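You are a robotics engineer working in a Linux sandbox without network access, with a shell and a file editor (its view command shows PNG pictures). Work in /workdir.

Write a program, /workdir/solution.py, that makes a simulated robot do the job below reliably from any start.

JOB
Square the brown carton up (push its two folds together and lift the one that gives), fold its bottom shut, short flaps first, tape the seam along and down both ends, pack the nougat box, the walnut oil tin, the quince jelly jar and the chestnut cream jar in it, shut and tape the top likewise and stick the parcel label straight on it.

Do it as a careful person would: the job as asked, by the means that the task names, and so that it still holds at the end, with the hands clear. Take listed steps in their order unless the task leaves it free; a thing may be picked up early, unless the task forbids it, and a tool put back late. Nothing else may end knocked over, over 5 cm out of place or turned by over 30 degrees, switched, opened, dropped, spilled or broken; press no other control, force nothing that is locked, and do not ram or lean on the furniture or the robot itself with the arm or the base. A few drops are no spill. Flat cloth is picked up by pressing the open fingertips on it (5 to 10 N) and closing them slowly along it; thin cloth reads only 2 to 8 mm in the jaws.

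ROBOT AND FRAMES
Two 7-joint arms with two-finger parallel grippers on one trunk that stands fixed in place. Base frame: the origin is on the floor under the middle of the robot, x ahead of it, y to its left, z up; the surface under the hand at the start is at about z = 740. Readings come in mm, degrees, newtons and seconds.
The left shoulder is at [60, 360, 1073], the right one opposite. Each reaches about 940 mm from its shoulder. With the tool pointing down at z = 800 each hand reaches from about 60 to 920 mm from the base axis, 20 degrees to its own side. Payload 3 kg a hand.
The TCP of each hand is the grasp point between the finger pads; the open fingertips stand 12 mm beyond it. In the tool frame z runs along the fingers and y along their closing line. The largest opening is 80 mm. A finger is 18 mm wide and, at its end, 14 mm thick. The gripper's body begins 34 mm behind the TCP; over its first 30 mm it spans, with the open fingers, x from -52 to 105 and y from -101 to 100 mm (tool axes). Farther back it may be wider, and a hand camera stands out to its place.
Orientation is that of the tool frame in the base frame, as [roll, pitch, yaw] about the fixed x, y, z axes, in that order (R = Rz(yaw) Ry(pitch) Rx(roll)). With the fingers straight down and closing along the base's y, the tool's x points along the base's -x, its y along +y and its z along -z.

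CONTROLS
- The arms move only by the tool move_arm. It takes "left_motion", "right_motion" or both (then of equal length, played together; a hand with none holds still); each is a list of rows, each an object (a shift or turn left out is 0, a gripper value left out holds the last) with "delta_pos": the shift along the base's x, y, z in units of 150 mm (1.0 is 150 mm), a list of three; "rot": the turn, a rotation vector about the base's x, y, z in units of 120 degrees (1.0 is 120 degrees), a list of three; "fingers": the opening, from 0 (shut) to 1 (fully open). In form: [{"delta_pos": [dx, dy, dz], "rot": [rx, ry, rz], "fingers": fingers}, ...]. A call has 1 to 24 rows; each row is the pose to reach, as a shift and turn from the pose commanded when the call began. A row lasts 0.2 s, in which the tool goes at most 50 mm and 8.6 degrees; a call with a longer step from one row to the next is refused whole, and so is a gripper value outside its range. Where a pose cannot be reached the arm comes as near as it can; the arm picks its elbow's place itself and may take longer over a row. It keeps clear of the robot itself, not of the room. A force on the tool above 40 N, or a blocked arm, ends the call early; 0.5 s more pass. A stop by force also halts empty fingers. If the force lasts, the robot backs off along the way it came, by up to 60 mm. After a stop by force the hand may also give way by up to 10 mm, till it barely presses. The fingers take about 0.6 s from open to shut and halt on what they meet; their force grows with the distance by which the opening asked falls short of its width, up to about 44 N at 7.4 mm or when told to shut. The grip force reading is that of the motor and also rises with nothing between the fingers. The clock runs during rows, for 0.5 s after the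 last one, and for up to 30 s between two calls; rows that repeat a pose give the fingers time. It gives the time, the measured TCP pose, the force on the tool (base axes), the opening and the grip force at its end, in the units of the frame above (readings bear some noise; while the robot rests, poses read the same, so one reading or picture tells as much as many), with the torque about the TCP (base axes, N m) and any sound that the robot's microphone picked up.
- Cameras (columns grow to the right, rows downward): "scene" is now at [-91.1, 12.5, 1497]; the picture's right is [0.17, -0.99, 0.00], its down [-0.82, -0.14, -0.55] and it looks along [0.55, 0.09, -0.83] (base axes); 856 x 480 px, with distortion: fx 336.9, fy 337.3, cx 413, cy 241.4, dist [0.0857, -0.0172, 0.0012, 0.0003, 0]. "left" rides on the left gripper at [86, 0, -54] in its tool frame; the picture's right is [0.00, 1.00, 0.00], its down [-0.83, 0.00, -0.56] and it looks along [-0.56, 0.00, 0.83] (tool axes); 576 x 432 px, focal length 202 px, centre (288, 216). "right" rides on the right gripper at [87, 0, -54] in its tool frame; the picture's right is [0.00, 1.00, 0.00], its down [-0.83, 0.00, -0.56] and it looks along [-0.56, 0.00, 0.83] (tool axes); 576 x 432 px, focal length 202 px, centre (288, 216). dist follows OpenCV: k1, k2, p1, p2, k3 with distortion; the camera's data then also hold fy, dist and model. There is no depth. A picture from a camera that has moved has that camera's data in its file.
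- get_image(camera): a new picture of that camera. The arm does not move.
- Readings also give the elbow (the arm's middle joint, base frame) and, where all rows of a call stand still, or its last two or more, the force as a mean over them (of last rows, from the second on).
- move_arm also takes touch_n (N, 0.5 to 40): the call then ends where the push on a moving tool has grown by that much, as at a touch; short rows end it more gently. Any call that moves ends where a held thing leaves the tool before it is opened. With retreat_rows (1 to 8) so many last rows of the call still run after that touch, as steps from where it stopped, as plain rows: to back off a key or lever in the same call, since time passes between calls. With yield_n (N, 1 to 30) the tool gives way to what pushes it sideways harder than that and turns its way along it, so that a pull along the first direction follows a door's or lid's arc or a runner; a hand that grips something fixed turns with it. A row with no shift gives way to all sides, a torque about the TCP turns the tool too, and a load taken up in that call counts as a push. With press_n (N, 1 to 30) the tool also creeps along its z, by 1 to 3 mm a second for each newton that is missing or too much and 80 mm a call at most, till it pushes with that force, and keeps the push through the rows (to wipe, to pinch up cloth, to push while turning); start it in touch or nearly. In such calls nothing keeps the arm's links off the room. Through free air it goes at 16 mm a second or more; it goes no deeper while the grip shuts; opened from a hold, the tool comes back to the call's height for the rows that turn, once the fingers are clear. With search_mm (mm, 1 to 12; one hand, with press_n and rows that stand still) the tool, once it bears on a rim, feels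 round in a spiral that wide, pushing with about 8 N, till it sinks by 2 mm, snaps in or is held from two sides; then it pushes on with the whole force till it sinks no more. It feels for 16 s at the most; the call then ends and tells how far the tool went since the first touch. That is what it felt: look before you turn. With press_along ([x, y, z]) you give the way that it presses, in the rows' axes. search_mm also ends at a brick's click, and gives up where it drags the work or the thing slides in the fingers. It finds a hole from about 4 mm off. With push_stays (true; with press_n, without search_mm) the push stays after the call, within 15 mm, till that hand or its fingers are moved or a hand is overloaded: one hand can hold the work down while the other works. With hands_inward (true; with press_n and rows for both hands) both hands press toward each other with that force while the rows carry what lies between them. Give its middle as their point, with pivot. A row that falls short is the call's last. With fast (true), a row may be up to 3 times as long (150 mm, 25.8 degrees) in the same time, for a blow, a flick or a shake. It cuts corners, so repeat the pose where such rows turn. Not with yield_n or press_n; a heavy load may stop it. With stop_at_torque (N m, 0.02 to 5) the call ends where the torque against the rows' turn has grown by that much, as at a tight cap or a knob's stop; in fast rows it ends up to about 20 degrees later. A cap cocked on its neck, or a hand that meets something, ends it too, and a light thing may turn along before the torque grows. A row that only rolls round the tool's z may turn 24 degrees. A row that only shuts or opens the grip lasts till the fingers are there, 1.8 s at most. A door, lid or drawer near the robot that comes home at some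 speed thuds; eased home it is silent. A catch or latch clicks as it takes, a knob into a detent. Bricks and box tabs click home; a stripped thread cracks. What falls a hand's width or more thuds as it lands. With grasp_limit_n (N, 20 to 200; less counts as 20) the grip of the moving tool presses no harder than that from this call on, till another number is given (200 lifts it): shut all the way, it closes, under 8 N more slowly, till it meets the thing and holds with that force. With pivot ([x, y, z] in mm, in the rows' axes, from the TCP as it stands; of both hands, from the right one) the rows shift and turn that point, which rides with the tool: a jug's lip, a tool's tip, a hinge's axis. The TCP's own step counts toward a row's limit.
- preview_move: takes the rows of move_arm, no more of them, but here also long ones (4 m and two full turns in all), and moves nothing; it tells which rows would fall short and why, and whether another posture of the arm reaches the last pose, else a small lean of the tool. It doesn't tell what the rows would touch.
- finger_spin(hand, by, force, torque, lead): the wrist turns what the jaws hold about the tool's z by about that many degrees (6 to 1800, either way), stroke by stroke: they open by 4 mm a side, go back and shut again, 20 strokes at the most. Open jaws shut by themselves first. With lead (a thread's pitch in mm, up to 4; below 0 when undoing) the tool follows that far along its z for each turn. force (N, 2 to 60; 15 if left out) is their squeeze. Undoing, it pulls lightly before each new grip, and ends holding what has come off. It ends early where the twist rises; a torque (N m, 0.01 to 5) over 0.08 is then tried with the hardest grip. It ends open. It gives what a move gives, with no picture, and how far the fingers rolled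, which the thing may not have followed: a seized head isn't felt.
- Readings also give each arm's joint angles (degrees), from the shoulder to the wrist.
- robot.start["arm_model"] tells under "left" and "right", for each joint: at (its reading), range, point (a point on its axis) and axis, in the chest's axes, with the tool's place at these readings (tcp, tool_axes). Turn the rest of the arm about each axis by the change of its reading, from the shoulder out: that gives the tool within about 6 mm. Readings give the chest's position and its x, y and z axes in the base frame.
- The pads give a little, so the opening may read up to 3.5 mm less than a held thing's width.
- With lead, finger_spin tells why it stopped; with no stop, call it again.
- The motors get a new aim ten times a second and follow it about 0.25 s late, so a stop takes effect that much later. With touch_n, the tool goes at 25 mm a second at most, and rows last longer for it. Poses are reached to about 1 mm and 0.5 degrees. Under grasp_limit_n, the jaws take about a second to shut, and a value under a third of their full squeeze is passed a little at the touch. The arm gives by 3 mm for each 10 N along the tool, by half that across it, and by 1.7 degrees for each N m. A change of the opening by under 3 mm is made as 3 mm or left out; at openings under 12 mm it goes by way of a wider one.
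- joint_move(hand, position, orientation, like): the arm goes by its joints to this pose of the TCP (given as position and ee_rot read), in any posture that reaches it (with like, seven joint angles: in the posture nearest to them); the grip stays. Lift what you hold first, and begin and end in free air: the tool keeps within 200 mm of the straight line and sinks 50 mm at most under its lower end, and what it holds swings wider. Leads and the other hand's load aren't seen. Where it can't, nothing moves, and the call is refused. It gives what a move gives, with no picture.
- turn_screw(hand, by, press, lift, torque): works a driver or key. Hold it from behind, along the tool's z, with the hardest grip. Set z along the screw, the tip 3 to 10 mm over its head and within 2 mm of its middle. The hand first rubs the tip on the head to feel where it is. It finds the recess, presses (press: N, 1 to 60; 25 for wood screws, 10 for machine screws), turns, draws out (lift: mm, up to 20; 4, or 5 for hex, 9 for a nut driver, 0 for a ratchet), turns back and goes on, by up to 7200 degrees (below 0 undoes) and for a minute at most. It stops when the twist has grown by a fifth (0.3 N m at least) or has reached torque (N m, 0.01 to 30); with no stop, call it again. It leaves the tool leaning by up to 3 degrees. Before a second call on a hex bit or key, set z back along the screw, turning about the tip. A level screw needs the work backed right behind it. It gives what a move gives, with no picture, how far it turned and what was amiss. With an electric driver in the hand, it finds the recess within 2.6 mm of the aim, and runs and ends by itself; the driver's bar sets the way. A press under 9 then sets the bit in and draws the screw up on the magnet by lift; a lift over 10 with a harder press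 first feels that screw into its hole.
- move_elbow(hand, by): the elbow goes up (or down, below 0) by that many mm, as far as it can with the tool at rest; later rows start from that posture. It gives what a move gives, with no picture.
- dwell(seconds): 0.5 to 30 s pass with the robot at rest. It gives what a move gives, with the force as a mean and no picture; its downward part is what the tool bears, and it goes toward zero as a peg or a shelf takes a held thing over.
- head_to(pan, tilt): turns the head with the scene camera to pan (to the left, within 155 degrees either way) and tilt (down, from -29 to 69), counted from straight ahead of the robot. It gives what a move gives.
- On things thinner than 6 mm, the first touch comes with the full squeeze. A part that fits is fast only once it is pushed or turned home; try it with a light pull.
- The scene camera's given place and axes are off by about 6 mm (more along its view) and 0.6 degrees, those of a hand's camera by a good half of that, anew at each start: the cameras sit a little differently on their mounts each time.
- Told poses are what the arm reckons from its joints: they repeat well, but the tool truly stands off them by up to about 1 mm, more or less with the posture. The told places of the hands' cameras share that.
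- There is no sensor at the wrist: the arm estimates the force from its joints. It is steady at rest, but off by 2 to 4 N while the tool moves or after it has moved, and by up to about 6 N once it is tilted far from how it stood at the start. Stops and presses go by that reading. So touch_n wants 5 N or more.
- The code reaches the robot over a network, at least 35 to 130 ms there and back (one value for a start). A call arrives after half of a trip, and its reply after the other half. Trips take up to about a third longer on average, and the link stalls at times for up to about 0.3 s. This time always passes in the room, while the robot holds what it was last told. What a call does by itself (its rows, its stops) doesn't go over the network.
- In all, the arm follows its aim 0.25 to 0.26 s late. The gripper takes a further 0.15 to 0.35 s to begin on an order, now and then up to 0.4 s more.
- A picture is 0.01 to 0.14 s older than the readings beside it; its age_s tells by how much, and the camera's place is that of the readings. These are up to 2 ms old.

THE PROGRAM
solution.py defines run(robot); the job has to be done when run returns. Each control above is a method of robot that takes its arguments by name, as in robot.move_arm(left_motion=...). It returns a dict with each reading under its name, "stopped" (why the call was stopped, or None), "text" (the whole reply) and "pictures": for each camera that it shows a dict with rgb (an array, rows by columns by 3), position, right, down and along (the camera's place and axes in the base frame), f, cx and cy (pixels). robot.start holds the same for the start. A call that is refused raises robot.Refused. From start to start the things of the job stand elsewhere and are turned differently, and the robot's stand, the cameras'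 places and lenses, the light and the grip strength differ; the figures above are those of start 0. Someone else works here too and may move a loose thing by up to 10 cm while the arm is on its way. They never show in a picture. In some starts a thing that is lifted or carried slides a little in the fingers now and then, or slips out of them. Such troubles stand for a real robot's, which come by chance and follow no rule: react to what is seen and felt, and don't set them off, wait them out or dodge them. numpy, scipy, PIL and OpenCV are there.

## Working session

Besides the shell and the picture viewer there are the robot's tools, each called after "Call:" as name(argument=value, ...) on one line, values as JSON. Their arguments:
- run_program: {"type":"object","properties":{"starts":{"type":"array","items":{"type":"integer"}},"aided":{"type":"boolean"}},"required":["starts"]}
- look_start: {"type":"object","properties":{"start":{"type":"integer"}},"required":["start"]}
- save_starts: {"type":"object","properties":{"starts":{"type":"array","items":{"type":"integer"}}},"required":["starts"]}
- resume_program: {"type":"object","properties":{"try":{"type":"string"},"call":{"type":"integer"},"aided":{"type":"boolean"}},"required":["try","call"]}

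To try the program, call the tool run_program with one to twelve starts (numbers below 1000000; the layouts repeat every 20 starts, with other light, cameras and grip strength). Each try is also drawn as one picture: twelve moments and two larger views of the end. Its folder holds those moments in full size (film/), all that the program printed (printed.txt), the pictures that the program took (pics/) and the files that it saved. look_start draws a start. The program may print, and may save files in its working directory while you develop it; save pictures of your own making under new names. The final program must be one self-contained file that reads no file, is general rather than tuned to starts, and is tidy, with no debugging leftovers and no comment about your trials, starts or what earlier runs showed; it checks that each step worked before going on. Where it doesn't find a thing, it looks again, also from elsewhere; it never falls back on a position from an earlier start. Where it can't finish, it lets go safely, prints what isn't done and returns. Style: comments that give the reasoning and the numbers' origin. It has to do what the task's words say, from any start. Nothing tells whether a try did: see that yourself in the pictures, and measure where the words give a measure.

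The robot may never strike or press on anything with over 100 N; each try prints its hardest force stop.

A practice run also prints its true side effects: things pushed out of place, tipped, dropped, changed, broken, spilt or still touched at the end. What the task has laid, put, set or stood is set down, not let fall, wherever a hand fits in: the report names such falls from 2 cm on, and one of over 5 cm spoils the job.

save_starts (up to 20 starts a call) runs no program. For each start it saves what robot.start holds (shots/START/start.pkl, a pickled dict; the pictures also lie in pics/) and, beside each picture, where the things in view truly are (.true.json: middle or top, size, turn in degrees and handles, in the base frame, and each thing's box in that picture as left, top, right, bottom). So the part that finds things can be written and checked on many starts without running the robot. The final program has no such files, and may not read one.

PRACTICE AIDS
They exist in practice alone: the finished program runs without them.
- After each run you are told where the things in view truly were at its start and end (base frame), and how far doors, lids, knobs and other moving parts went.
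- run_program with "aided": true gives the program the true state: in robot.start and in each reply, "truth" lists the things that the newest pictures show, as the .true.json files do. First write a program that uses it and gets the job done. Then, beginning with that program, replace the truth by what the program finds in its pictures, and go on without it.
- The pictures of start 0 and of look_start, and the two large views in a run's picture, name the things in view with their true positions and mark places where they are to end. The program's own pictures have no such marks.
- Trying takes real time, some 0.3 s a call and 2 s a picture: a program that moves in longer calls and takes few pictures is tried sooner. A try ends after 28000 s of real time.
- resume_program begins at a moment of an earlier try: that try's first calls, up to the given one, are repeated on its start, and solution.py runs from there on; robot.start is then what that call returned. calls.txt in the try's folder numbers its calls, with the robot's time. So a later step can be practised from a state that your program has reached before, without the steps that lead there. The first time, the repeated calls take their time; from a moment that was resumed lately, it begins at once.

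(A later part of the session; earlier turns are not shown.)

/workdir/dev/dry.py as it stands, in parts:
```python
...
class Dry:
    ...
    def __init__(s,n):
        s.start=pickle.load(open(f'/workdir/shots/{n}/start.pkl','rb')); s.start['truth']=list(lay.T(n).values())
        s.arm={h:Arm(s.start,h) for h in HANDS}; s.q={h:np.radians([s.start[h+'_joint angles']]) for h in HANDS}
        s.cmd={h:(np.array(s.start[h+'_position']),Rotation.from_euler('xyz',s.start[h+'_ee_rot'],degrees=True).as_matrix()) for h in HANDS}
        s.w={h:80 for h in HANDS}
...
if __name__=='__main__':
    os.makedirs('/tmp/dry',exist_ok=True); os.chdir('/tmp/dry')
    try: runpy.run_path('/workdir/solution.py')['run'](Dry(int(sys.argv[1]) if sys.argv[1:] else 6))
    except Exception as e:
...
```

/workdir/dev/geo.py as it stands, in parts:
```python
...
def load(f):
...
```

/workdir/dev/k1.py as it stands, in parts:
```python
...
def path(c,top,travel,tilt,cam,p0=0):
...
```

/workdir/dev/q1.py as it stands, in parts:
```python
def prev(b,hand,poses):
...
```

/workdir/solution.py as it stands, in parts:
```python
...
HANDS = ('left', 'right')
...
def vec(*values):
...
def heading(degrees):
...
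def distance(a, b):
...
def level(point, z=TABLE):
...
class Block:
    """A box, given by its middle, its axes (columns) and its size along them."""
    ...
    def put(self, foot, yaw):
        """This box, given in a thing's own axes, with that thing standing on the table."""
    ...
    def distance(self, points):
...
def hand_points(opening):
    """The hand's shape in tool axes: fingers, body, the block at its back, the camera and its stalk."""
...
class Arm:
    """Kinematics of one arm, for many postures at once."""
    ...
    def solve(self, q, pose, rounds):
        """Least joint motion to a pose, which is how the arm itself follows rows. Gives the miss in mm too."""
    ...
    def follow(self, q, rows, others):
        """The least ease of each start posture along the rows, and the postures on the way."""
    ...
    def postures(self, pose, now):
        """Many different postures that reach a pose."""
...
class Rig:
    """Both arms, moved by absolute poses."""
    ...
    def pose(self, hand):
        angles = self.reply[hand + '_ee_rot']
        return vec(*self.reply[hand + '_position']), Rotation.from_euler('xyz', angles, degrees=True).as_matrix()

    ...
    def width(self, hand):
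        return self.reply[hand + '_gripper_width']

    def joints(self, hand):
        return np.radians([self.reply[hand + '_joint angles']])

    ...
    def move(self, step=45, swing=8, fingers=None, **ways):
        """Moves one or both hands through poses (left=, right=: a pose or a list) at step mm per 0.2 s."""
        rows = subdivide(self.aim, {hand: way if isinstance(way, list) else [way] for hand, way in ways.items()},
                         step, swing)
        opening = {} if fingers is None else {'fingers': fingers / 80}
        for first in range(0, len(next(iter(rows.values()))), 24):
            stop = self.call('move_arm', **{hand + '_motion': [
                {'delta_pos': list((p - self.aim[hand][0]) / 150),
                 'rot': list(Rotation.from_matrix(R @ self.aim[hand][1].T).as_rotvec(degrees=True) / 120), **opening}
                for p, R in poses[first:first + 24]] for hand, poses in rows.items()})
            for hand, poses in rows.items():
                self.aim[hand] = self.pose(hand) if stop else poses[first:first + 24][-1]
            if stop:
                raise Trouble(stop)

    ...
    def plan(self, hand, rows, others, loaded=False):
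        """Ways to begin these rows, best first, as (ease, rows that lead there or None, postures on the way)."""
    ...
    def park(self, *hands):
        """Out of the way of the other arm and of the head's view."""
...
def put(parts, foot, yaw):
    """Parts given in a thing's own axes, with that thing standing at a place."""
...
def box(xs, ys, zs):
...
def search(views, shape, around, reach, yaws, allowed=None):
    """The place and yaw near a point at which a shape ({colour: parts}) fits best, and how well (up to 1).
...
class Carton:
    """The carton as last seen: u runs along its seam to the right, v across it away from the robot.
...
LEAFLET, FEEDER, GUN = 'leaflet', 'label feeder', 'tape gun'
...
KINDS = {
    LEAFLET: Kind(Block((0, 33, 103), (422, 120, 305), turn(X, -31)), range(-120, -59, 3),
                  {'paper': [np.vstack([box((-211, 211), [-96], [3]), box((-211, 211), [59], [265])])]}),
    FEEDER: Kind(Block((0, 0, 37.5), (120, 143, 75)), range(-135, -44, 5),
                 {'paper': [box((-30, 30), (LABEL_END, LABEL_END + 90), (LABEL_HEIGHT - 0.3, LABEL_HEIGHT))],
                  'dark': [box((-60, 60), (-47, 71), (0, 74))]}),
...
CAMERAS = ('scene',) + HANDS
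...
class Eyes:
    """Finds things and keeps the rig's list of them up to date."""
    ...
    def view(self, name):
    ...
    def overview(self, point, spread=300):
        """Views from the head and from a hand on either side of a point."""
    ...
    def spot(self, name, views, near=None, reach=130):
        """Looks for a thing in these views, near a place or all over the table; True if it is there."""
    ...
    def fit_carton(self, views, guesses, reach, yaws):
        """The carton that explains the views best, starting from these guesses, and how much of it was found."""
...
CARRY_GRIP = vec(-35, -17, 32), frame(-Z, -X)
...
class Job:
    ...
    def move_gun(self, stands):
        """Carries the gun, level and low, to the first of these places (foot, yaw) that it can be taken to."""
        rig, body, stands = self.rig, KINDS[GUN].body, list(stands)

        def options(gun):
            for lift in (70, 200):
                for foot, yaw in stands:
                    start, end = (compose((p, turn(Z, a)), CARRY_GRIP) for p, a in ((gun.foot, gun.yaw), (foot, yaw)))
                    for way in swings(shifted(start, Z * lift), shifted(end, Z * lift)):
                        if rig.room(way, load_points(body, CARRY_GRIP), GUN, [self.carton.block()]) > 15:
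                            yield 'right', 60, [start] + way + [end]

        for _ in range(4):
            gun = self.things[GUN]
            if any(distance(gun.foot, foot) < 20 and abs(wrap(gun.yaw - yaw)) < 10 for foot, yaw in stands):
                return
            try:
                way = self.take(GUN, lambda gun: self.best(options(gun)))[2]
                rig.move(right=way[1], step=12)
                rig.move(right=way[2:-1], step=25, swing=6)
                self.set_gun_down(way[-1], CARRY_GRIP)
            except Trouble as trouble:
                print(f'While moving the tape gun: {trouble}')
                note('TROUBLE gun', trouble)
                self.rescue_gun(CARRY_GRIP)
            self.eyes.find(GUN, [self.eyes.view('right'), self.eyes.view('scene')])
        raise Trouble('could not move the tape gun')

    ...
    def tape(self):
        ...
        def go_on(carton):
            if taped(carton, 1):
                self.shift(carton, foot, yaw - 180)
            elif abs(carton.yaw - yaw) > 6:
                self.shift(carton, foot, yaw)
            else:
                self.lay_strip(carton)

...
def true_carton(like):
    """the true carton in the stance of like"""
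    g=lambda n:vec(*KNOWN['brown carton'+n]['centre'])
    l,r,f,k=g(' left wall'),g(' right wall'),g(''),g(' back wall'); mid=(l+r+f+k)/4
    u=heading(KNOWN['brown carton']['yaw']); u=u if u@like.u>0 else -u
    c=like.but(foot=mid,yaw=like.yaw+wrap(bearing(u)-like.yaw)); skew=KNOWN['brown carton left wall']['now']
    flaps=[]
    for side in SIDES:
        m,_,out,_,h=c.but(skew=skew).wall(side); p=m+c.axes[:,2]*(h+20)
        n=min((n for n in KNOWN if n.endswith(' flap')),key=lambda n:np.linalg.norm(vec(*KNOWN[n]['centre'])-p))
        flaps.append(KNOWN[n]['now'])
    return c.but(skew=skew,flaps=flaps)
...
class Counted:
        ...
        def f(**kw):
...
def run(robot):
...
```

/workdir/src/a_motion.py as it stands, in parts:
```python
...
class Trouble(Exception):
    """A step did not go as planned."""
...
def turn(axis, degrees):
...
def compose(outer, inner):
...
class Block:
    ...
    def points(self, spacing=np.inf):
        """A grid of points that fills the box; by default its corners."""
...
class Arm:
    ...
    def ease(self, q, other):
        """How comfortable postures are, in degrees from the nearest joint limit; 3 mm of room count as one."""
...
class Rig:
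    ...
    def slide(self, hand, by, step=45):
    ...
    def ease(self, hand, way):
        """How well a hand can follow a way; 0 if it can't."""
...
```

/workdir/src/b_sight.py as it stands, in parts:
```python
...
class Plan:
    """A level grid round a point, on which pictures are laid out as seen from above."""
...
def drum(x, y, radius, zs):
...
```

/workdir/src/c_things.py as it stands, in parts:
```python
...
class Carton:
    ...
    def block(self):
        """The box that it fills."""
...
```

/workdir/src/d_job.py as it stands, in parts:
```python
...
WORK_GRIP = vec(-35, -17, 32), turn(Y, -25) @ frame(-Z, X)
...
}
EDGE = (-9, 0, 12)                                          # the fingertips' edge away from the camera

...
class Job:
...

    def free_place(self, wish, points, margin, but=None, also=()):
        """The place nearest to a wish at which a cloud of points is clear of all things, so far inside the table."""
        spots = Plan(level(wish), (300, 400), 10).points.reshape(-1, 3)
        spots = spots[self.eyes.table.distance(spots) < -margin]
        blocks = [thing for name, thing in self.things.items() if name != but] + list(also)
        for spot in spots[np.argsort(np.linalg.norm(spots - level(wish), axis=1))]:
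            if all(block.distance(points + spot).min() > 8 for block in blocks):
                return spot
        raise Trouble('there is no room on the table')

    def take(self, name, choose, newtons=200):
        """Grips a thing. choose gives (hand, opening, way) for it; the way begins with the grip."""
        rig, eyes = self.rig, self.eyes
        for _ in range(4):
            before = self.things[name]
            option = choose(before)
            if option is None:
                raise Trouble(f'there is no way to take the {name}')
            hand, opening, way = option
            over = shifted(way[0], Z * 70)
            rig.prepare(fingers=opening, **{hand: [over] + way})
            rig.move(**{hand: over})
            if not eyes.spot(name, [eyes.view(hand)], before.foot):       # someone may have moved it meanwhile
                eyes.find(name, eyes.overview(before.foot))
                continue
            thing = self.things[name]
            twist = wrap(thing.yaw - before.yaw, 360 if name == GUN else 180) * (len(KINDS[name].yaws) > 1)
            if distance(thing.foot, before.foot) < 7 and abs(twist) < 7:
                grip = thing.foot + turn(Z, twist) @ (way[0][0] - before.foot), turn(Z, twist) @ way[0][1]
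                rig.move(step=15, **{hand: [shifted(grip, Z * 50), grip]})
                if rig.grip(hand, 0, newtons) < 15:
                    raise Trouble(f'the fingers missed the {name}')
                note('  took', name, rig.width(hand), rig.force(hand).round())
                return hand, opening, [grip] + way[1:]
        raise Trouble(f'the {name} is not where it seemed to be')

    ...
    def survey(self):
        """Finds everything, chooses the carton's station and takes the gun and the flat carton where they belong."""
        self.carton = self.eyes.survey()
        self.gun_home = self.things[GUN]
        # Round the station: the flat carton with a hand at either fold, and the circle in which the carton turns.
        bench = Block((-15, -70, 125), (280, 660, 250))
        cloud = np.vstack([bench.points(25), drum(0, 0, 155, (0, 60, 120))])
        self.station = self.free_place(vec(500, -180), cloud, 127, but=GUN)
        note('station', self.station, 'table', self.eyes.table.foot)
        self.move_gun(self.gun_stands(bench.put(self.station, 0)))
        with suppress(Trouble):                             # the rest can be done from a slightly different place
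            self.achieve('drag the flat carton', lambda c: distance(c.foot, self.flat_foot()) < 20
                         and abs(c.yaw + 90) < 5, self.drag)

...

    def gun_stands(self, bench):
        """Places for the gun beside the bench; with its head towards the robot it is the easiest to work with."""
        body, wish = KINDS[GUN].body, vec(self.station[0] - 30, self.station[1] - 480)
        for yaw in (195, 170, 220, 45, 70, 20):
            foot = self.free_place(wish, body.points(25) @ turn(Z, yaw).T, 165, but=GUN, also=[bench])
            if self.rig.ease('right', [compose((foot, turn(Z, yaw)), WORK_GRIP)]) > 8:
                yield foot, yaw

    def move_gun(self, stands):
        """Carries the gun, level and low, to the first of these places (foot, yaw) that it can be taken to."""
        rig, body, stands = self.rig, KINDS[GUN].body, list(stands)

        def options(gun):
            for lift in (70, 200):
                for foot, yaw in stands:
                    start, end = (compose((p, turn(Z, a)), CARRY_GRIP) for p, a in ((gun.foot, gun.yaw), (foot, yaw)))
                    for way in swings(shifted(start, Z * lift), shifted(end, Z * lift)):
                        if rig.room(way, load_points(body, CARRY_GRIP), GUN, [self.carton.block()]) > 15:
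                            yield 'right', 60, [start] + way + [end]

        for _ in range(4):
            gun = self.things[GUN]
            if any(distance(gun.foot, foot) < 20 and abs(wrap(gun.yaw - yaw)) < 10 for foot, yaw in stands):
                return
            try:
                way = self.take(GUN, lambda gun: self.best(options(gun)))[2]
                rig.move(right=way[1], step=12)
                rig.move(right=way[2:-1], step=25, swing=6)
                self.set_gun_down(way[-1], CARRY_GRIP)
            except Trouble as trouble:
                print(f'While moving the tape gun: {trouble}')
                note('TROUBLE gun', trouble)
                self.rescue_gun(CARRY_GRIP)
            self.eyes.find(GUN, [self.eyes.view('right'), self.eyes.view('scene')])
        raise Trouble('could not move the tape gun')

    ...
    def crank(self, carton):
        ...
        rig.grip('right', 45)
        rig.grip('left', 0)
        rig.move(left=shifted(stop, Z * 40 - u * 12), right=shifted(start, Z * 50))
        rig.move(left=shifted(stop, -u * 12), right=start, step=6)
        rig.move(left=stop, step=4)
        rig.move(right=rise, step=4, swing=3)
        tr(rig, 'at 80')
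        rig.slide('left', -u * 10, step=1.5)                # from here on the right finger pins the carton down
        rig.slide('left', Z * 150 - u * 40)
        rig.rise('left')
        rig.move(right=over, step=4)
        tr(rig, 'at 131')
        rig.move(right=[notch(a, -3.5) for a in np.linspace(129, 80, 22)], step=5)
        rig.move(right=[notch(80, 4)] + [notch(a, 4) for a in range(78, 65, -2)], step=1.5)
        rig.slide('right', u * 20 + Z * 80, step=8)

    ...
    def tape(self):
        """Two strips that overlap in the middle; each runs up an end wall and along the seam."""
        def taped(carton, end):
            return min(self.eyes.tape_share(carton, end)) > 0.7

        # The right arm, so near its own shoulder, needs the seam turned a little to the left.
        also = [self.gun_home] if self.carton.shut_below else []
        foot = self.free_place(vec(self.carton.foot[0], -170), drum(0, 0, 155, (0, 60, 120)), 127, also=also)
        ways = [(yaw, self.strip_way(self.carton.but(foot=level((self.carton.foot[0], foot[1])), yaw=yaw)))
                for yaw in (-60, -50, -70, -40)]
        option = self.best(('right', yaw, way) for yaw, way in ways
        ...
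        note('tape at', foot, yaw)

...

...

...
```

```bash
                rig.move(right=[at_height(way[0], high_up), shifted(way[0], Z * 50)])
                rig.move(right=way[0], step=15)
                rig.move(right=way[1:], step=8)
                tr(rig, 'bent')
                rig.move(right=way[-2::-1] + [at_height(way[0], high_up)], step=15)
            rig.slide('right', u * 200 + Z * 100)
            rig.move(left=hold, step=2)
            rig.grip('left', 30)

        self.achieve('bend the long flaps', lambda c: not wrong(c), bend)

    def pack(self):
        self.set_long_flaps(-90, -35, outward=-100)         # spread, so that the hand's body gets down to the rim
        for name in GOODS:
            self.achieve(f'pack the {name}', lambda c: name in self.packed, lambda c: self.stow(c, name), tries=6)
        self.set_long_flaps(-32, 1, outward=-30)            # long flaps that lean in would jam the short ones

    def grips(self, carton, name, thing):
        """Grips on a good that leave room for the hand, roomiest first, as (opening, pose)."""
        packing, size = PACKING[name], 2 * KINDS[name].body.half
        turns = {NOUGAT: (0, 180), TIN: (0, 180, 90, 270)}.get(name, range(0, 360, 30))
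        found = []
        for angle in turns:
            along = heading(thing.yaw + angle)
            pose = (thing.foot + along * packing.offset + Z * (size[2] - packing.depth + 12),
                    leaning(along, -along, packing.lean))
            for slack in (22, 12):
                opening = size[int(angle % 180 == 0)] + slack
                room = self.rig.room([shifted(pose, Z * 200), pose], hand_points(opening), name, [carton.block()])
                if room > 2:
                    found.append((min(room, 8) + slack / 2 - 4 * (name == TIN and angle % 180 > 0), opening, pose))
                    break
        return [grip[1:] for grip in sorted(found, key=lambda grip: -grip[0])]

    def stowing_ways(self, carton, name, thing):
        """Ways (hand, opening, poses) from a grip on a good to its place; it enters nearer the carton's middle."""
        packing, axes = PACKING[name], turn(Z, carton.yaw)
        camera = axes @ packing.camera
        for hand in HANDS:
            for opening, grip in self.grips(carton, name, thing)[:6]:
                end = (carton.foot + axes @ packing.slot + camera * packing.offset + Z * (grip[0][2] - TABLE),
                       leaning(camera, -camera, packing.lean))
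                entry = shifted(end, -axes @ unit(level(packing.slot, 0)) * (2 if name == TIN else 7))
                for way in swings(at_height(grip, 1000), at_height(entry, 1000)):
                    if self.rig.room(way, hand_points(opening)) > 10:
                        yield hand, opening, [grip] + way + [shifted(entry, Z * 110), shifted(entry, Z * 20), end]

    def stow(self, carton, name):
        rig, eyes = self.rig, self.eyes
        for good in GOODS:
            if good not in self.packed:
                eyes.find(good, eyes.views)
        if not self.grips(carton, name, self.things[name]):
            return self.slide_clear(carton, name)
        option = self.best(self.stowing_ways(carton, name, self.things[name]))
        if (option is None or rig.ease(option[0], option[2]) < 6) and self.push_left(carton):
            return
        rig.park(*(hand for hand in HANDS if option is None or hand != option[0]))
        hand, opening, way = self.take(name, lambda thing: self.best(self.stowing_ways(carton, name, thing)),
                                       PACKING[name].newtons)
        width = rig.width(hand)
        try:
            rig.slide(hand, Z * 40, step=10)
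            rig.move(step=30, **{hand: way[1:5]})
            rig.move(step=10, **{hand: way[5]})
            rig.move(step=4, **{hand: way[6]})
        except Trouble:
            if abs(rig.width(hand) - width) < 4:            # still in the hand: back to where it stood
                rig.move(step=25, **{hand: [at_height(rig.aim[hand], 1000), way[2], way[1], shifted(way[0], Z * 20)]})
                rig.move(step=5, **{hand: way[0]})
            raise
        note('  stowed', rig.force(hand).round(), KNOWN.get(name, {}).get('foot_top_z'))
        if abs(rig.width(hand) - width) < 4:
            self.packed.add(name)
            del self.things[name]
        rig.grip(hand, width + 14)
        rig.move(step=15, **{hand: way[5:3:-1]})
        good_truth(rig, carton, name)

    def slide_clear(self, carton, name):
        """Shut fingertips on its top slide a hemmed-in good to the nearest place where the hand can take it."""
        rig, thing, body = self.rig, self.things[name], KINDS[name].body
        if name != NOUGAT:
            raise Trouble(f'there is no room to take the {name}')          # the tall ones would topple
        start = place(thing.foot + Z * (2 * body.half[2] + 5), leaning(-X))
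        cloud = thing.points(15) - thing.foot
        moves = Plan(vec(0, 0, 0), (200, 200), 20).points.reshape(-1, 3)
        for by in moves[np.argsort(np.linalg.norm(moves, axis=1))]:
            way = [(thing.foot + unit(by + Z * 1e-6) * 3, np.eye(3)), (thing.foot + by, np.eye(3))]
            if (self.eyes.table.distance(way[1][0]) < -60 and rig.room(way, cloud, name, [carton.block()]) > 4
                    and all(self.grips(carton, name, body.put(way[1][0] + off, thing.yaw))
                            for off in (X * 6, -X * 6, Y * 6, -Y * 6))):
                break
        else:
            raise Trouble(f'there is no room to take the {name}')
        ways = [[(start[0] + Z * 100, R), (start[0], R), (start[0] + by, R)]
                for R in (leaning(heading(a)) for a in (180, 135, 225, 90, 270))]
        option = self.best((hand, 0, way) for hand in HANDS for way in ways
                           if rig.room(way, hand_points(0), name, [carton.block()]) > 3)
        if option is None:
            raise Trouble(f'there is no way to the {name}')
        hand, _, way = option
        note('  slide', by)
        rig.prepare(fingers=0, **{hand: way})
        rig.move(**{hand: way[0]})
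        rig.move(step=15, **{hand: way[1]})
        if rig.feel(hand, -Z, 6, 12):
            rig.slide(hand, by, step=8)
            self.things[name] = body.put(thing.foot + by, thing.yaw)
        rig.slide(hand, Z * 60, step=15)

    def push_left(self, carton):
        """Pushes the carton towards the goods, into the left hand's reach; False if there is no room for that."""
        rig, u = self.rig, carton.u
        cloud = carton.block().points(25)
        way = max([0] + [d for d in range(30, int(-100 - carton.foot[1]), 10)
                         if all(thing.distance(cloud - u * s).min() > (10 if name == LEAFLET else 50)
                                for name, thing in self.things.items() for s in (d / 2, d))])
        if not way:
            return False
        note('  push', way)
        self.expected = [carton.but(foot=carton.foot - u * way)]
        touch = place(carton.foot + u * 113.5 + Z * 30, leaning(u, u, 35), EDGE)
        poses = [shifted(touch, u * out + Z * up) for out, up in ((85, 150), (25, 50), (10, 0), (-way, 0),
                                                                  (35 - way, 40), (115 - way, 150))]
        rig.park('left')
        rig.prepare(fingers=80, right=poses)
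        rig.move(right=poses[:3])
        rig.move(right=poses[3], step=12)
        rig.move(right=poses[4:])
        return True

    # ------------------------------------------------------------------------------------------------ labelling

    def label(self):
        def labelled(carton):
            shape = {'paper': [box((-45, 45), (-30, 30), carton.top[2] - TABLE + vec(0, 0.5))]}
            foot, yaw, score = search(self.eyes.views, shape, carton.foot, 90, carton.yaw + np.arange(-30, 31, 3))
            note('  label', turn(Z, -carton.yaw) @ (foot - carton.foot), yaw - carton.yaw, round(score, 2))
            return score > 0.4

        self.achieve('stick the label on', labelled, self.stick_label)

    def stick_label(self, carton):
        """The left hand draws the label off the feeder and lays it along the front flap; the right one presses it."""
        rig, u = self.rig, carton.u
        rig.park('right')
        feeder = self.things[FEEDER]
        feeder = self.eyes.find(FEEDER, self.eyes.glance('left', level(feeder.foot - X * 70, 940), -X))
        into = heading(feeder.yaw + 90)
        pinch = place(feeder.foot + into * (LABEL_END + 16) + Z * (LABEL_HEIGHT + 6),
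                      frame(into * cosd(35) - Z * sind(35), np.cross(into, Z)))
        draw = [shifted(pinch, Z * 10 - into * 50), pinch, shifted(pinch, Z * 36 - into * 90)]
        rig.prepare(fingers=50, left=draw)
        rig.move(left=draw[0])
        rig.move(left=pinch, step=8)
        rig.grip('left', 0)
        label_truth(rig, 'pinched')
        rig.move(left=draw[2], step=5)
        label_truth(rig, 'drawn')

        middle = carton.top - carton.v * 37                 # where the leaflet shows it

        def held(along, up):
            return place(middle + u * along + Z * up, frame(u * cosd(48) - Z * sind(48), -carton.v))

        def dab(along):
            rig.move(right=place(middle + u * along + Z * 20, leaning(u, u, 25), (9, 0, 12)))
            rig.slide('right', -Z * 16, step=6)
            rig.feel('right', -Z, 8, 12)

        lay = [held(-13, 120), held(-13, 52), held(-17, 46), held(-21, 40)]
        rig.prepare(loaded=True, left=lay + [held(-68, 45)])
        rig.move(left=lay[0], step=25)
        rig.move(left=held(-13, 66), step=12)
        rig.move(left=lay[1:], step=4)
        label_truth(rig, 'laid')
        start = place(middle + u * 150 + Z * 100, leaning(u, u, 25))
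        rig.prepare(fingers=14, right=[start, shifted(start, -u * 190 - Z * 100)])
        rig.move(right=start)
        dab(38)
        rig.grip('left', 16)
        rig.move(left=[held(-48, 40), held(-68, 45)], step=4)
        rig.move(left=held(-130, 80), step=15)
        rig.park('left')
        for along in (12, -14, -38):
            rig.slide('right', Z * 20, step=10)
            dab(along)
        rig.slide('right', Z * 40, step=10)
        label_truth(rig, 'dabbed')

    def tidy_up(self):
        self.back_off()
        if self.gun_home is not None:
            self.rig.park('left')
            self.move_gun([(self.gun_home.foot, self.gun_home.yaw)])
        self.rig.park(*HANDS)

    def steps(self):
        return [('find everything and make room', self.survey), ('square the carton up', self.square_up),
                ('fold the bottom', self.fold), ('tape the bottom', self.tape), ('turn the carton over', self.turn_over),
                ('pack the goods', self.pack), ('fold the top', self.fold), ('tape the top', self.tape),
                ('stick the label on', self.label)]
E
sed -i 's/^from collections import namedtuple/from collections import namedtuple\nfrom contextlib import suppress/' src/a_motion.py
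python3 - <<'E'
p='/workdir/dev/aid.py'; s=open(p).read()
s=s.replace("def wrap(a,p=360): return (a+p/2)%p-p/2\n","")
s+='''
def gun_truth(rig,grip):
    g=KNOWN.get('red tape gun')
    if g:
        p,R=compose(rig.pose('right'),inverse(grip)); c,h=(R.T@(vec(*x)-p)-Z*29 for x in(g['centre'],g['handles'][0]))
        note('    gun in hand: centre err',c,'roller side err %.1f'%(c[2]+(c[2]-h[2])*141.5/93),rig.force('right').round())
def good_truth(rig,carton,name):
    g=KNOWN.get(name)
    if g: note('    packed',name,turn(Z,-carton.yaw)@(vec(*g['centre'])-carton.foot),g['yaw'],g['tilt'],g['foot_top_z'])
def label_truth(rig,tag):
    l=KNOWN.get('parcel label')
    if l: note('    label',tag,l['centre'],l['yaw'],l['tilt'],l['foot_top_z'],rig.force('left').round())
def save_job(job,k):
    e=job.eyes; B=lambda b:b and dict(b.__dict__)
    pickle.dump(dict(n=job.rig.robot.n,k=k,start={a:b for a,b in job.rig.robot.first.items() if a not in('pictures','truth')},things={n:B(b) for n,b in job.things.items()},
        table=B(e.table),errors=e.errors,tones=e.table_tones,mounts=e.mounts,home=B(job.gun_home),station=job.station,packed=job.packed,known=KNOWN,
        carton={n:getattr(job.carton,n) for n in('foot','yaw','lying','shut_below','skew','flaps')}),open('ck_%d.pkl'%k,'wb'))
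def boot(robot):
    r=Counted(robot); r.first=robot.start
    if not RESUME: return Job(r),0
    S=pickle.loads(base64.b64decode(RESUME)); r.n=S['n']; r.first=S['start']; KNOWN.update(S['known'])
    def B(d):
        b=Block.__new__(Block); b.__dict__.update(d); return b
    r.start={**S['start'],**r.dwell(seconds=.5)}; r.start['arm_model']=S['start']['arm_model']
    r.start['pictures']={h:dict(position=X,right=X,down=Y,along=Z) for h in HANDS}
    job=Job(r); e=job.eyes; job.things.update({n:B(d) for n,d in S['things'].items()})
    e.table,e.errors,e.table_tones,e.mounts=B(S['table']),S['errors'],S['tones'],S['mounts']
    job.gun_home,job.station,job.packed,job.carton=B(S['home']),S['station'],S['packed'],Carton(**S['carton'])
    job.carton=e.carton(job.carton)
    return job,S['k']
UNTIL=99
def run(robot):
    t0=time.time(); job=None
    try:
        job,first=boot(robot)
        for k,(what,step) in enumerate(job.steps()):
            if k<first: continue
            if k>=UNTIL: return
            note('==',k,what,'#%d'%job.rig.robot.n,'%.0fs'%(time.time()-t0)); step(); save_job(job,k+1)
        job.tidy_up(); note('DONE #%d'%job.rig.robot.n,'%.0fs'%(time.time()-t0),job.rig.reply.get('t'))
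    except Trouble as e: note('GAVE UP',e)
    except Exception: note(traceback.format_exc()[-900:])
'''
open(p,'w').write(s)
E
cat > dev/rs <<'E'
#!/usr/bin/env python3
# rs [TRYDIR STEP] [until=K] : builds the development solution.py, optionally resuming from a checkpoint
import sys,glob,pickle,base64,os
os.chdir('/workdir')
s=''.join(open(f).read() for f in sorted(glob.glob('src/[a-d]_*.py'))+['dev/aid.py'])
a=[x for x in sys.argv[1:] if '=' not in x]
for x in sys.argv[1:]:
    if '=' in x: s+='\n%s=%s\n'%(x.split('=')[0].upper(),x.split('=')[1])
if a:
    d=glob.glob('runs/%s*'%a[0])[0]; raw=open(f'{d}/ck_{a[1]}.pkl','rb').read()
    s+='\nRESUME=%r\n'%base64.b64encode(raw); print(os.path.basename(d),'call',pickle.loads(raw)['n'])
open('solution.py','w').write(s); compile(s,'solution.py','exec')
E
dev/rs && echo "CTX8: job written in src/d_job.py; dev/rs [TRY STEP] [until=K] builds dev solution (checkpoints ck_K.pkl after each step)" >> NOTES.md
```

```text
(no output)
```

```bash
cd /workdir && cat > dev/mklay.py <<'E'
import sys,pickle,os,runpy
sys.path.insert(0,'/workdir/dev'); import lay
os.makedirs('/tmp/dry',exist_ok=True); os.chdir('/tmp/dry')
exec(open('/workdir/solution.py').read())
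Eyes.view=_view
class R:
    Refused=Exception
    def __init__(s,n): s.start=pickle.load(open(f'/workdir/shots/{n}/start.pkl','rb'))
    def dwell(s,**k): return dict(s.start,text='',stopped=None)
    def get_image(s,camera): return s.start
out={}
for n in range(20):
    rig=Rig(R(n)); e=Eyes(rig); T=lay.T(n); views=[e.view(c) for c in CAMERAS]
    middle=search(views,{'table':[box((-360,360),(-700,700),(-1,0))]},vec(700,-200),300,[0])[0]
    e.table=Block((0,0,0),(720,1400,2000)).put(middle,0); L={'table':middle}
    if 'brown carton' in T: c=T['brown carton']; L['flat']=(vec(*c['centre'])+75*heading(c['yaw']),c['yaw'])
    else: f=e.fit_carton(views,[Carton(middle-X*180,-90,lying=True,skew=2)],300,np.arange(-44,45,4))[0]; L['flat']=(f.foot,f.yaw)
    s=''
    for name in KINDS:
        t=T.get({'tape gun':'red tape gun'}.get(name,name))
        if t:
            p=level(t['centre'])-(name==FEEDER)*heading(t['yaw']+90)*12.4; L[name]=(p,t['yaw']); e.things[name]=KINDS[name].body.put(p,t['yaw'])
    for name in KINDS:
        if name not in L:
            if e.spot(name,views): L[name]=(e.things[name].foot,e.things[name].yaw); s+=' ~'+name[:4]
            else: s+=' MISSING '+name
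    out[n]=L
    print(n,'x0 %.0f y %.0f'%(middle[0]-360,middle[1]),*['%s %.0f %.0f %.0f |'%(k[:4],*L[k][0][:2],L[k][1]) for k in('flat',LEAFLET,GUN) if k in L],s,flush=True)
pickle.dump(out,open('/workdir/dev/layouts.pkl','wb'))
E
time python3 dev/mklay.py
```

```text
0 x0 210 y -145 flat 417 -132 -92 | leaf 712 -142 -91 | tape 402 -414 13 | 
1 x0 200 y -255 flat 399 -276 -98 | leaf 663 -262 -104 | tape 401 -617 13 | 
2 x0 255 y -130 flat 408 -176 -69 | leaf 814 -179 -87 | tape 475 -437 16 | 
3 x0 355 y -200 flat 532 -180 -111 | tape 577 -506 1 |  MISSING leaflet ~tape
4 x0 220 y -150 flat 385 -150 -90 | leaf 734 -150 -90 | tape 420 -479 13 |  ~tape
5 x0 200 y -295 flat 405 -309 -78 | leaf 717 -340 -93 | tape 429 -592 26 |  ~tape
6 x0 305 y -200 flat 485 -200 -90 | leaf 834 -200 -90 | tape 514 -526 10 | 
7 x0 250 y -150 flat 454 -177 -64 | leaf 792 -160 -83 | tape 484 -509 33 |  ~tape
8 x0 300 y -255 flat 579 -178 -74 | leaf 867 -241 -81 | tape 551 -581 8 |  ~tape
9 x0 345 y -205 flat 535 -200 -90 | tape 562 -524 11 |  MISSING leaflet ~tape
10 x0 210 y -205 flat 451 -250 -81 | leaf 870 -128 -90 | tape 411 -544 11 |  ~leaf
11 x0 250 y -205 flat 456 -232 -66 | leaf 791 -169 -87 | tape 570 -519 9 |  ~tape
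12 x0 215 y -95 flat 355 -142 -91 | leaf 806 18 -94 | tape 453 -449 15 |  ~tape
13 x0 345 y -195 flat 493 -218 -99 | leaf 941 -136 -100 | tape 553 -542 19 |  ~leaf ~tape
14 x0 205 y -245 flat 380 -256 -90 | leaf 734 -250 -90 | tape 413 -573 -2 |  ~tape
15 x0 355 y -255 flat 480 -256 -96 | leaf 970 -142 -65 | tape 594 -615 -8 |  ~leaf ~tape
16 x0 210 y -150 flat 385 -150 -90 | leaf 734 -150 -90 | tape 421 -472 10 |  ~tape
17 x0 290 y -105 flat 537 -102 -81 | leaf 793 -116 -88 | tape 588 -451 2 |  ~labe ~tape
18 x0 355 y -210 flat 559 -247 -71 | leaf 1048 -73 -98 | tape 649 -526 13 |  ~leaf ~tape
19 x0 495 y -255 flat 689 -255 -85 | leaf 981 -200 -101 | tape 698 -604 13 |  ~leaf ~tape
real	0m18.444s
user	0m18.257s
sys	0m0.349s
```

```bash
cd /workdir && cat > dev/dry.py <<'E'
"""kinematics-only stand-in for the robot: dry.py starts..."""
import sys,pickle,os,inspect,time
os.makedirs('/tmp/dry/%d'%os.getpid(),exist_ok=True); os.chdir('/tmp/dry/%d'%os.getpid())
exec(open('/workdir/solution.py').read())
LAY=pickle.load(open('/workdir/dev/layouts.pkl','rb')); OUT=[]; S={}
def caller():
    return next((f.function for f in inspect.stack(0) if f.function in Job.__dict__ and f.function not in('take','best')),'?')
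def note(*a):
    if a[0]=='  plan':
        if len(a)<3 or a[2][0]<5: OUT.append('%s:%s %s'%(caller(),a[1][0],a[2][0] if len(a)>2 else 'NONE'))
    elif a[0] in('station','tape at','  push','  slide','TROUBLE','GAVE UP','TROUBLE gun') or 'Trace' in str(a[0]) or 'Error' in str(a[0]): OUT.append(' '.join(str(x[:2].round()) if isinstance(x,np.ndarray) else str(x) for x in a[:3]))
print=lambda *a:None
class Dry:
    class Refused(Exception): pass
    def __init__(s,n):
        s.start=pickle.load(open(f'/workdir/shots/{n}/start.pkl','rb'))
        s.arm={h:Arm(s.start,h,{}) for h in HANDS}; s.q={h:np.radians([s.start[h+'_joint angles']]) for h in HANDS}
        s.cmd={h:(np.array(s.start[h+'_position']),Rotation.from_euler('xyz',s.start[h+'_ee_rot'],degrees=True).as_matrix()) for h in HANDS}
        s.w={h:80 for h in HANDS}; s.hits={}; s.swings=0
    def rep(s,text=''):
        r=dict(s.start,text=text,stopped=None)
        for h in HANDS:
            r[h+'_position']=list(s.cmd[h][0]); r[h+'_ee_rot']=list(Rotation.from_matrix(s.cmd[h][1]).as_euler('xyz',degrees=True)); r[h+'_joint angles']=list(np.degrees(s.q[h][0])); r[h+'_gripper_width']=s.w[h]
        return r
    def move_arm(s,**kw):
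        t=''
        for h in HANDS:
            p0,R0=s.cmd[h]
            for row in kw.get(h+'_motion',[]):
                s.cmd[h]=(p0+150*np.array(row.get('delta_pos',[0,0,0])),Rotation.from_rotvec(120*np.array(row.get('rot',[0,0,0.])),degrees=True).as_matrix()@R0)
                s.q[h],miss=s.arm[h].solve(s.q[h],s.cmd[h],4)
                if miss[0]>2: t='%s out of reach in %s %s'%(h,caller(),np.degrees(s.q[h][0]).round())
                if 'fingers' in row:
                    s.w[h]=80*row['fingers'] or 22*any(f.function=='take' for f in inspect.stack(0))
                if s.cmd[h][0][2]<1100:
                    P=hand_points(s.w[h])@s.cmd[h][1].T+s.cmd[h][0]
                    for n,b in S['things'].items():
                        d=b.distance(P).min()
                        if d<2 and not(caller() in('stow','slide_clear','move_gun','set_gun_down','lay_strip','stick_label') and b.distance(s.cmd[h][0][None])[0]<80):
                            k=caller()+'/'+n[:4]; s.hits[k]=min(s.hits.get(k,9),round(d))
        return s.rep(t)
    def joint_move(s,hand,position,orientation,like):
        if s.w[hand]==22: OUT.append('loaded swing in '+caller())
        s.cmd[hand]=(np.array(position),Rotation.from_euler('xyz',orientation,degrees=True).as_matrix()); s.q[hand]=np.radians([like]); return s.rep()
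    def __getattr__(s,k): return lambda **kw:s.rep()
def survey(e):
    L=S['L']; e.table=Block((0,0,0),(720,1400,2000)).put(L['table'],0); S['things']=e.things
    L.setdefault(LEAFLET,(L['table']+X*140,-90))
    for n in KINDS: e.things[n]=KINDS[n].body.put(*L[n])
    e.rig.park(*HANDS); return Carton(*L['flat'],lying=True,skew=2)
def carton(e,*g):
    e.overview(g[0].foot); return g[0]
Eyes.survey=survey; Eyes.carton=carton; Eyes.view=lambda e,n:None; Eyes.spot=lambda *a:True; Eyes.find=lambda e,n,v:e.things[n]; Eyes.gun_in_hand=lambda e,g:np.zeros(3)
Eyes.tape_share=lambda e,c,end:[S['tape'][end]]
def wrapm(name,after):
    f=getattr(Job,name)
    def g(job,*a): r=f(job,*a); after(job,*a); return r
    g.__name__=name; setattr(Job,name,g)
wrapm('lay_strip',lambda j,c:S['tape'].update({1:1}))
wrapm('shift',lambda j,c,f,y:y<-180 and S['tape'].update({1:S['tape'][-1],-1:S['tape'][1]}))
wrapm('tape',lambda j:S['tape'].update({1:0,-1:0}))
wrapm('stick_label',lambda j,c:S.update(label=1))
wrapm('set_gun_down',lambda j,p,g:g is CARRY_GRIP and OUT.append('gun %s %.0f'%(j.things[GUN].foot[:2].round(),j.things[GUN].yaw)))
search=lambda *a:(np.zeros(3),0,S['label'])
save_job=lambda *a:None; tr=gun_truth=good_truth=label_truth=lambda *a:None
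for n in map(int,sys.argv[1:]):
    S.update(L=LAY[n],tape={1:0,-1:0},label=0,things={}); OUT.clear(); d=Dry(n); t=time.time(); run(d)
    sys.stdout.write('%d (%.0fs): %s | HITS %s\n'%(n,time.time()-t,'; '.join(OUT),d.hits)); sys.stdout.flush()
E
export OMP_NUM_THREADS=1; (python3 dev/dry.py 6 1 > /tmp/d1 2>&1 & python3 dev/dry.py 19 0 > /tmp/d2 2>&1; wait); cat /tmp/d1 /tmp/d2 | cut -c1-1500
```

```text
6 (18s): station [ 570. -220.] table; move_gun:r 1; TROUBLE gun right out of reach in set_gun_down [ 14.  16. -54.  97.  13.  74. 119.]; fold_long:l 3; tape at [ 570. -170.] -60; lay_strip:r NONE; TROUBLE tape the seam the right arm has no posture for this step; lay_strip:r NONE; TROUBLE tape the seam the right arm has no posture for this step; lay_strip:r NONE; TROUBLE tape the seam the right arm has no posture for this step; lay_strip:r NONE; TROUBLE tape the seam the right arm has no posture for this step; lay_strip:r NONE; TROUBLE tape the seam the right arm has no posture for this step; lay_strip:r NONE; TROUBLE tape the seam the right arm has no posture for this step; lay_strip:r NONE; TROUBLE tape the seam the right arm has no posture for this step; GAVE UP could not tape the seam | HITS {'crank/labe': -1}
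1 (1s): station [ 380. -310.] table; GAVE UP there is no room on the table | HITS {}
19 (1s): station [ 630. -310.] table; GAVE UP there is no room on the table | HITS {}
0 (1s): station [ 450. -210.] table; GAVE UP there is no room on the table | HITS {}
```

```bash
cd /workdir && python3 - <<'E'
p='src/d_job.py'; s=open(p).read()
a=s.index('    def free_place('); b=s.index('    def take(')
s=s[:a]+'''    def free_place(self, wish, cloud, footing, but=None, also=()):
        """The place near a wish at which a cloud of points is clear of all things and others are on the table.

        The arms' reach is wide but shallow, so it rather gives way sideways.
        """
        spots = Plan(level(wish), (300, 400), 10).points.reshape(-1, 3)
        spots = spots[self.eyes.table.distance(spots[:, None] + footing).max(1) < 0]
        blocks = [thing for name, thing in self.things.items() if name != but] + list(also)
        for spot in spots[np.argsort(np.linalg.norm((spots - level(wish)) * (3, 1, 0), axis=1))]:
            if all(block.distance(cloud + spot).min() > 8 for block in blocks):
                return spot
        return None

'''+s[b:]
s=s.replace('''        self.station = self.free_place(vec(500, -180), cloud, 127, but=GUN)
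        note('station', self.station, 'table', self.eyes.table.foot)
        self.move_gun(self.gun_stands(bench.put(self.station, 0)))
''','''        self.station = self.free_place(vec(500, -180), cloud, FOOTING, but=GUN)
        if self.station is None:
            raise Trouble('there is no room on the table')
        note('station', self.station, 'table', self.eyes.table.foot)
        self.move_gun(self.gun_stands())
''')
s=s.replace("np.vstack([bench.points(25), drum(0, 0, 155, (0, 60, 120))])","np.vstack([bench.points(25), CIRCLE])")
a=s.index('    def gun_stands('); b=s.index('    def move_gun(')
s=s[:a]+'''    def gun_stands(self):
        """Places for the gun beside the station; with its head towards the robot it is the easiest to work with."""
        wish, bench = self.station - X * 40 - Y * 450, Block(self.station, (330, 640, 300))
        for yaw in (195, 170, 220, 45, 70, 20):
            cloud = KINDS[GUN].body.points(25) @ turn(Z, yaw).T
            foot = self.free_place(wish, cloud, cloud * 0.9, but=GUN, also=[bench])
            if foot is not None and self.rig.ease('right', [compose((foot, turn(Z, yaw)), WORK_GRIP)]) > 8:
                yield foot, yaw

'''+s[b:]
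s=s.replace('''EDGE = (-9, 0, 12) ''','''CIRCLE = drum(0, 0, 155, (0, 60, 120))                      # the room in which the carton and the fingers turn
FOOTING = drum(0, 0, 127, [0])                              # this much of it has to be table
EDGE = (-9, 0, 12) ''')
s=s.replace('''        foot = self.free_place(vec(self.carton.foot[0], -170), drum(0, 0, 155, (0, 60, 120)), 127, also=also)
''','''        foot = self.free_place(vec(self.carton.foot[0], -170), CIRCLE, FOOTING * 0.8, also=also)
        foot = self.carton.foot if foot is None else foot
''')
s=s.replace("        rig.slide('left', Z * 150 - u * 40)\n","")
open(p,'w').write(s)
p='dev/dry.py'; s=open(p).read()
s=s.replace("OUT.append('%s:%s %s'%(caller(),","OUT.append('%s:%s %s'%(caller()+str(next(f.lineno for f in inspect.stack(0) if f.function==caller())),")
s=s.replace("'; '.join(OUT)","'; '.join(dict.fromkeys(OUT))")
open(p,'w').write(s)
E
cat > dev/dd <<'E'
#!/bin/bash
cd /workdir; dev/rs; export OMP_NUM_THREADS=1; a=(); b=(); i=0; for s in "$@"; do if ((i++%2)); then b+=($s); else a+=($s); fi; done
(python3 dev/dry.py ${a[@]} > /tmp/d1 2>&1 & python3 dev/dry.py ${b[@]} > /tmp/d2 2>&1; wait); cat /tmp/d1 /tmp/d2 | cut -c1-900
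E
chmod +x dev/dd; dev/dd 6 1 19 0
```

```text
6 (20s): station [ 500. -270.] table; move_gun1077:r 1; TROUBLE gun right out of reach in set_gun_down [-126.   31.  101.  111.  -31.   77. -209.]; fold_long1280:l 3; tape at [ 500. -170.] -60; lay_strip1376:r NONE; TROUBLE tape the seam the right arm has no posture for this step; GAVE UP could not tape the seam | HITS {}
19 (17s): station [ 630. -310.] table; move_gun1077:r 1; gun [ 640. -800.] 45; stand_up1212:l NONE; TROUBLE stand the carton up the left arm has no posture for this step; fold_long1280:l 3; fold_long1286:r NONE; TROUBLE fold the long flaps the right arm has no posture for this step; tape at [ 630. -180.] -60; lay_strip1376:r NONE; TROUBLE tape the seam the right arm has no posture for this step; GAVE UP could not tape the seam | HITS {}
1 (19s): station [ 380. -310.] table; move_gun1077:r 1; gun [ 350. -760.] 170; stand_up1212:l NONE; TROUBLE stand the carton up the left arm has no posture for this step; fold_long1280:l 3; tape at [ 380. -200.] -50; lay_strip1376:r NONE; TROUBLE tape the seam the right arm has no posture for this step; GAVE UP could not tape the seam | HITS {}
0 (21s): station [ 450. -210.] table; move_gun1077:r 1; gun [ 410. -660.] 170; fold_long1280:l 3; tape at [ 450. -170.] -60; lay_strip1376:r NONE; TROUBLE tape the seam the right arm has no posture for this step; GAVE UP could not tape the seam | HITS {}
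```

```bash
cd /workdir && sed -n '1376p;1280p;1286p' solution.py; python3 - <<'E'
p='dev/dry.py'; s=open(p).read()
s=s.replace("search=lambda","""def why(rig,hand,rows,others):
    arm=rig.arms[hand]; q=arm.postures(rows[0],rig.joints(hand))
    if not len(q): return 'unreachable start %s'%rows[0][0]
    ease,trail=arm.follow(q,rows,others); k=ease.argmax(); T=trail[k]; prev=np.vstack([q[k],T[:-1]])
    terms={}
    for i,(p,o) in enumerate(zip(rows,others)):
        x=T[i:i+1]; m=np.degrees(np.minimum(x-arm.limits[:,0],arm.limits[:,1]-x))[0]; m[3]=min(m[3]+8,(np.degrees(x[0,3])-33)/2)
        e0=arm.ease(x,None)[0]; e1=arm.ease(x,o)[0]
        t={'j%d'%(m.argmin()+1):m.min(),'miss':40-20*arm.solve(prev[i:i+1],p,2)[1][0],'jump':55-np.degrees(np.abs(x-prev[i]).max())}
        if e0<m.min()-.01: t['room']=e0
        if e1<e0-.01: t['other']=e1
        n=min(t,key=t.get); terms[i]=(t[n],n)
    i=next(i for i in terms if terms[i][0]<=max(0,min(v[0] for v in terms.values()))+.01)
    return '%s %.0f row %d/%d at %s q %s'%(terms[i][1],ease[k],i,len(rows),rows[i][0].round(),np.degrees(T[i]).round())
_bring=Rig.bring
def bring(rig,hand,rows,others,loaded):
    p=rig.plan(hand,rows,others,loaded)
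    if (not p or p[0][0]<5) and os.environ.get('WHY'): OUT.append('\\n   WHY %s %s %s\\n'%(caller(),hand,why(rig,hand,rows,others)))
    return _bring(rig,hand,rows,others,loaded)
Rig.bring=bring
search=lambda""")
open(p,'w').write(s)
E
WHY=1 dev/dd 6 19 1 | grep WHY | sort -u
```

```text
        rig.prepare(fingers=0, left=front)
        rig.prepare(fingers=0, right=back)
            pick = self.take(GUN, lambda gun: ('right', 60, [compose((gun.foot, turn(Z, gun.yaw)), WORK_GRIP)]))[2][0]
   WHY fold_long left other 3 row 20/21 at [ 356. -251.  933.] q [-66. -37. 133. 116.  47.  11.  -9.]
   WHY fold_long left other 3 row 20/21 at [ 476. -211.  933.] q [-89. -35. 144. 111.  47.  11. -23.]
   WHY fold_long left other 3 row 20/21 at [ 606. -251.  933.] q [ 18.  55.  41.  79. -60.  31.  37.]
   WHY fold_long right miss -1234 row 2/22 at [ 694. -596. 1084.] q [ -19.   64.  -36.   18.   45.  134. -160.]
   WHY lay_strip right room -2 row 7/8 at [ 387. -749.  772.] q [  0.  47. -46. 118.  24.  52. -50.]
   WHY lay_strip right room -2 row 7/8 at [ 489. -695.  772.] q [ 12.  50. -46. 113.  22.  50. -60.]
   WHY lay_strip right room -2 row 7/8 at [ 627. -837.  772.] q [-37.  60. -12.  72.  43.  57.  65.]
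   WHY move_gun right room 1 row 7/16 at [ 668. -629.  772.] q [ 10.  55. -39.  96.  45.  46. -62.]
   WHY move_gun right room 1 row 7/28 at [ 482. -549.  772.] q [-63.  29.  32. 139. -45.  21.  -2.]
   WHY move_gun right room 1 row 7/34 at [ 371. -641.  772.] q [  23.   38.  -53.  144.   71.   31. -104.]
   WHY stand_up left miss -1437 row 21/25 at [ 586. -220.  994.] q [  49.   73.  -16.   11.   17.  104. -146.]
   WHY stand_up left other -1 row 1/25 at [ 201. -224. 1074.] q [  32.   51.   83.  108. -103.  123.  -65.]
```

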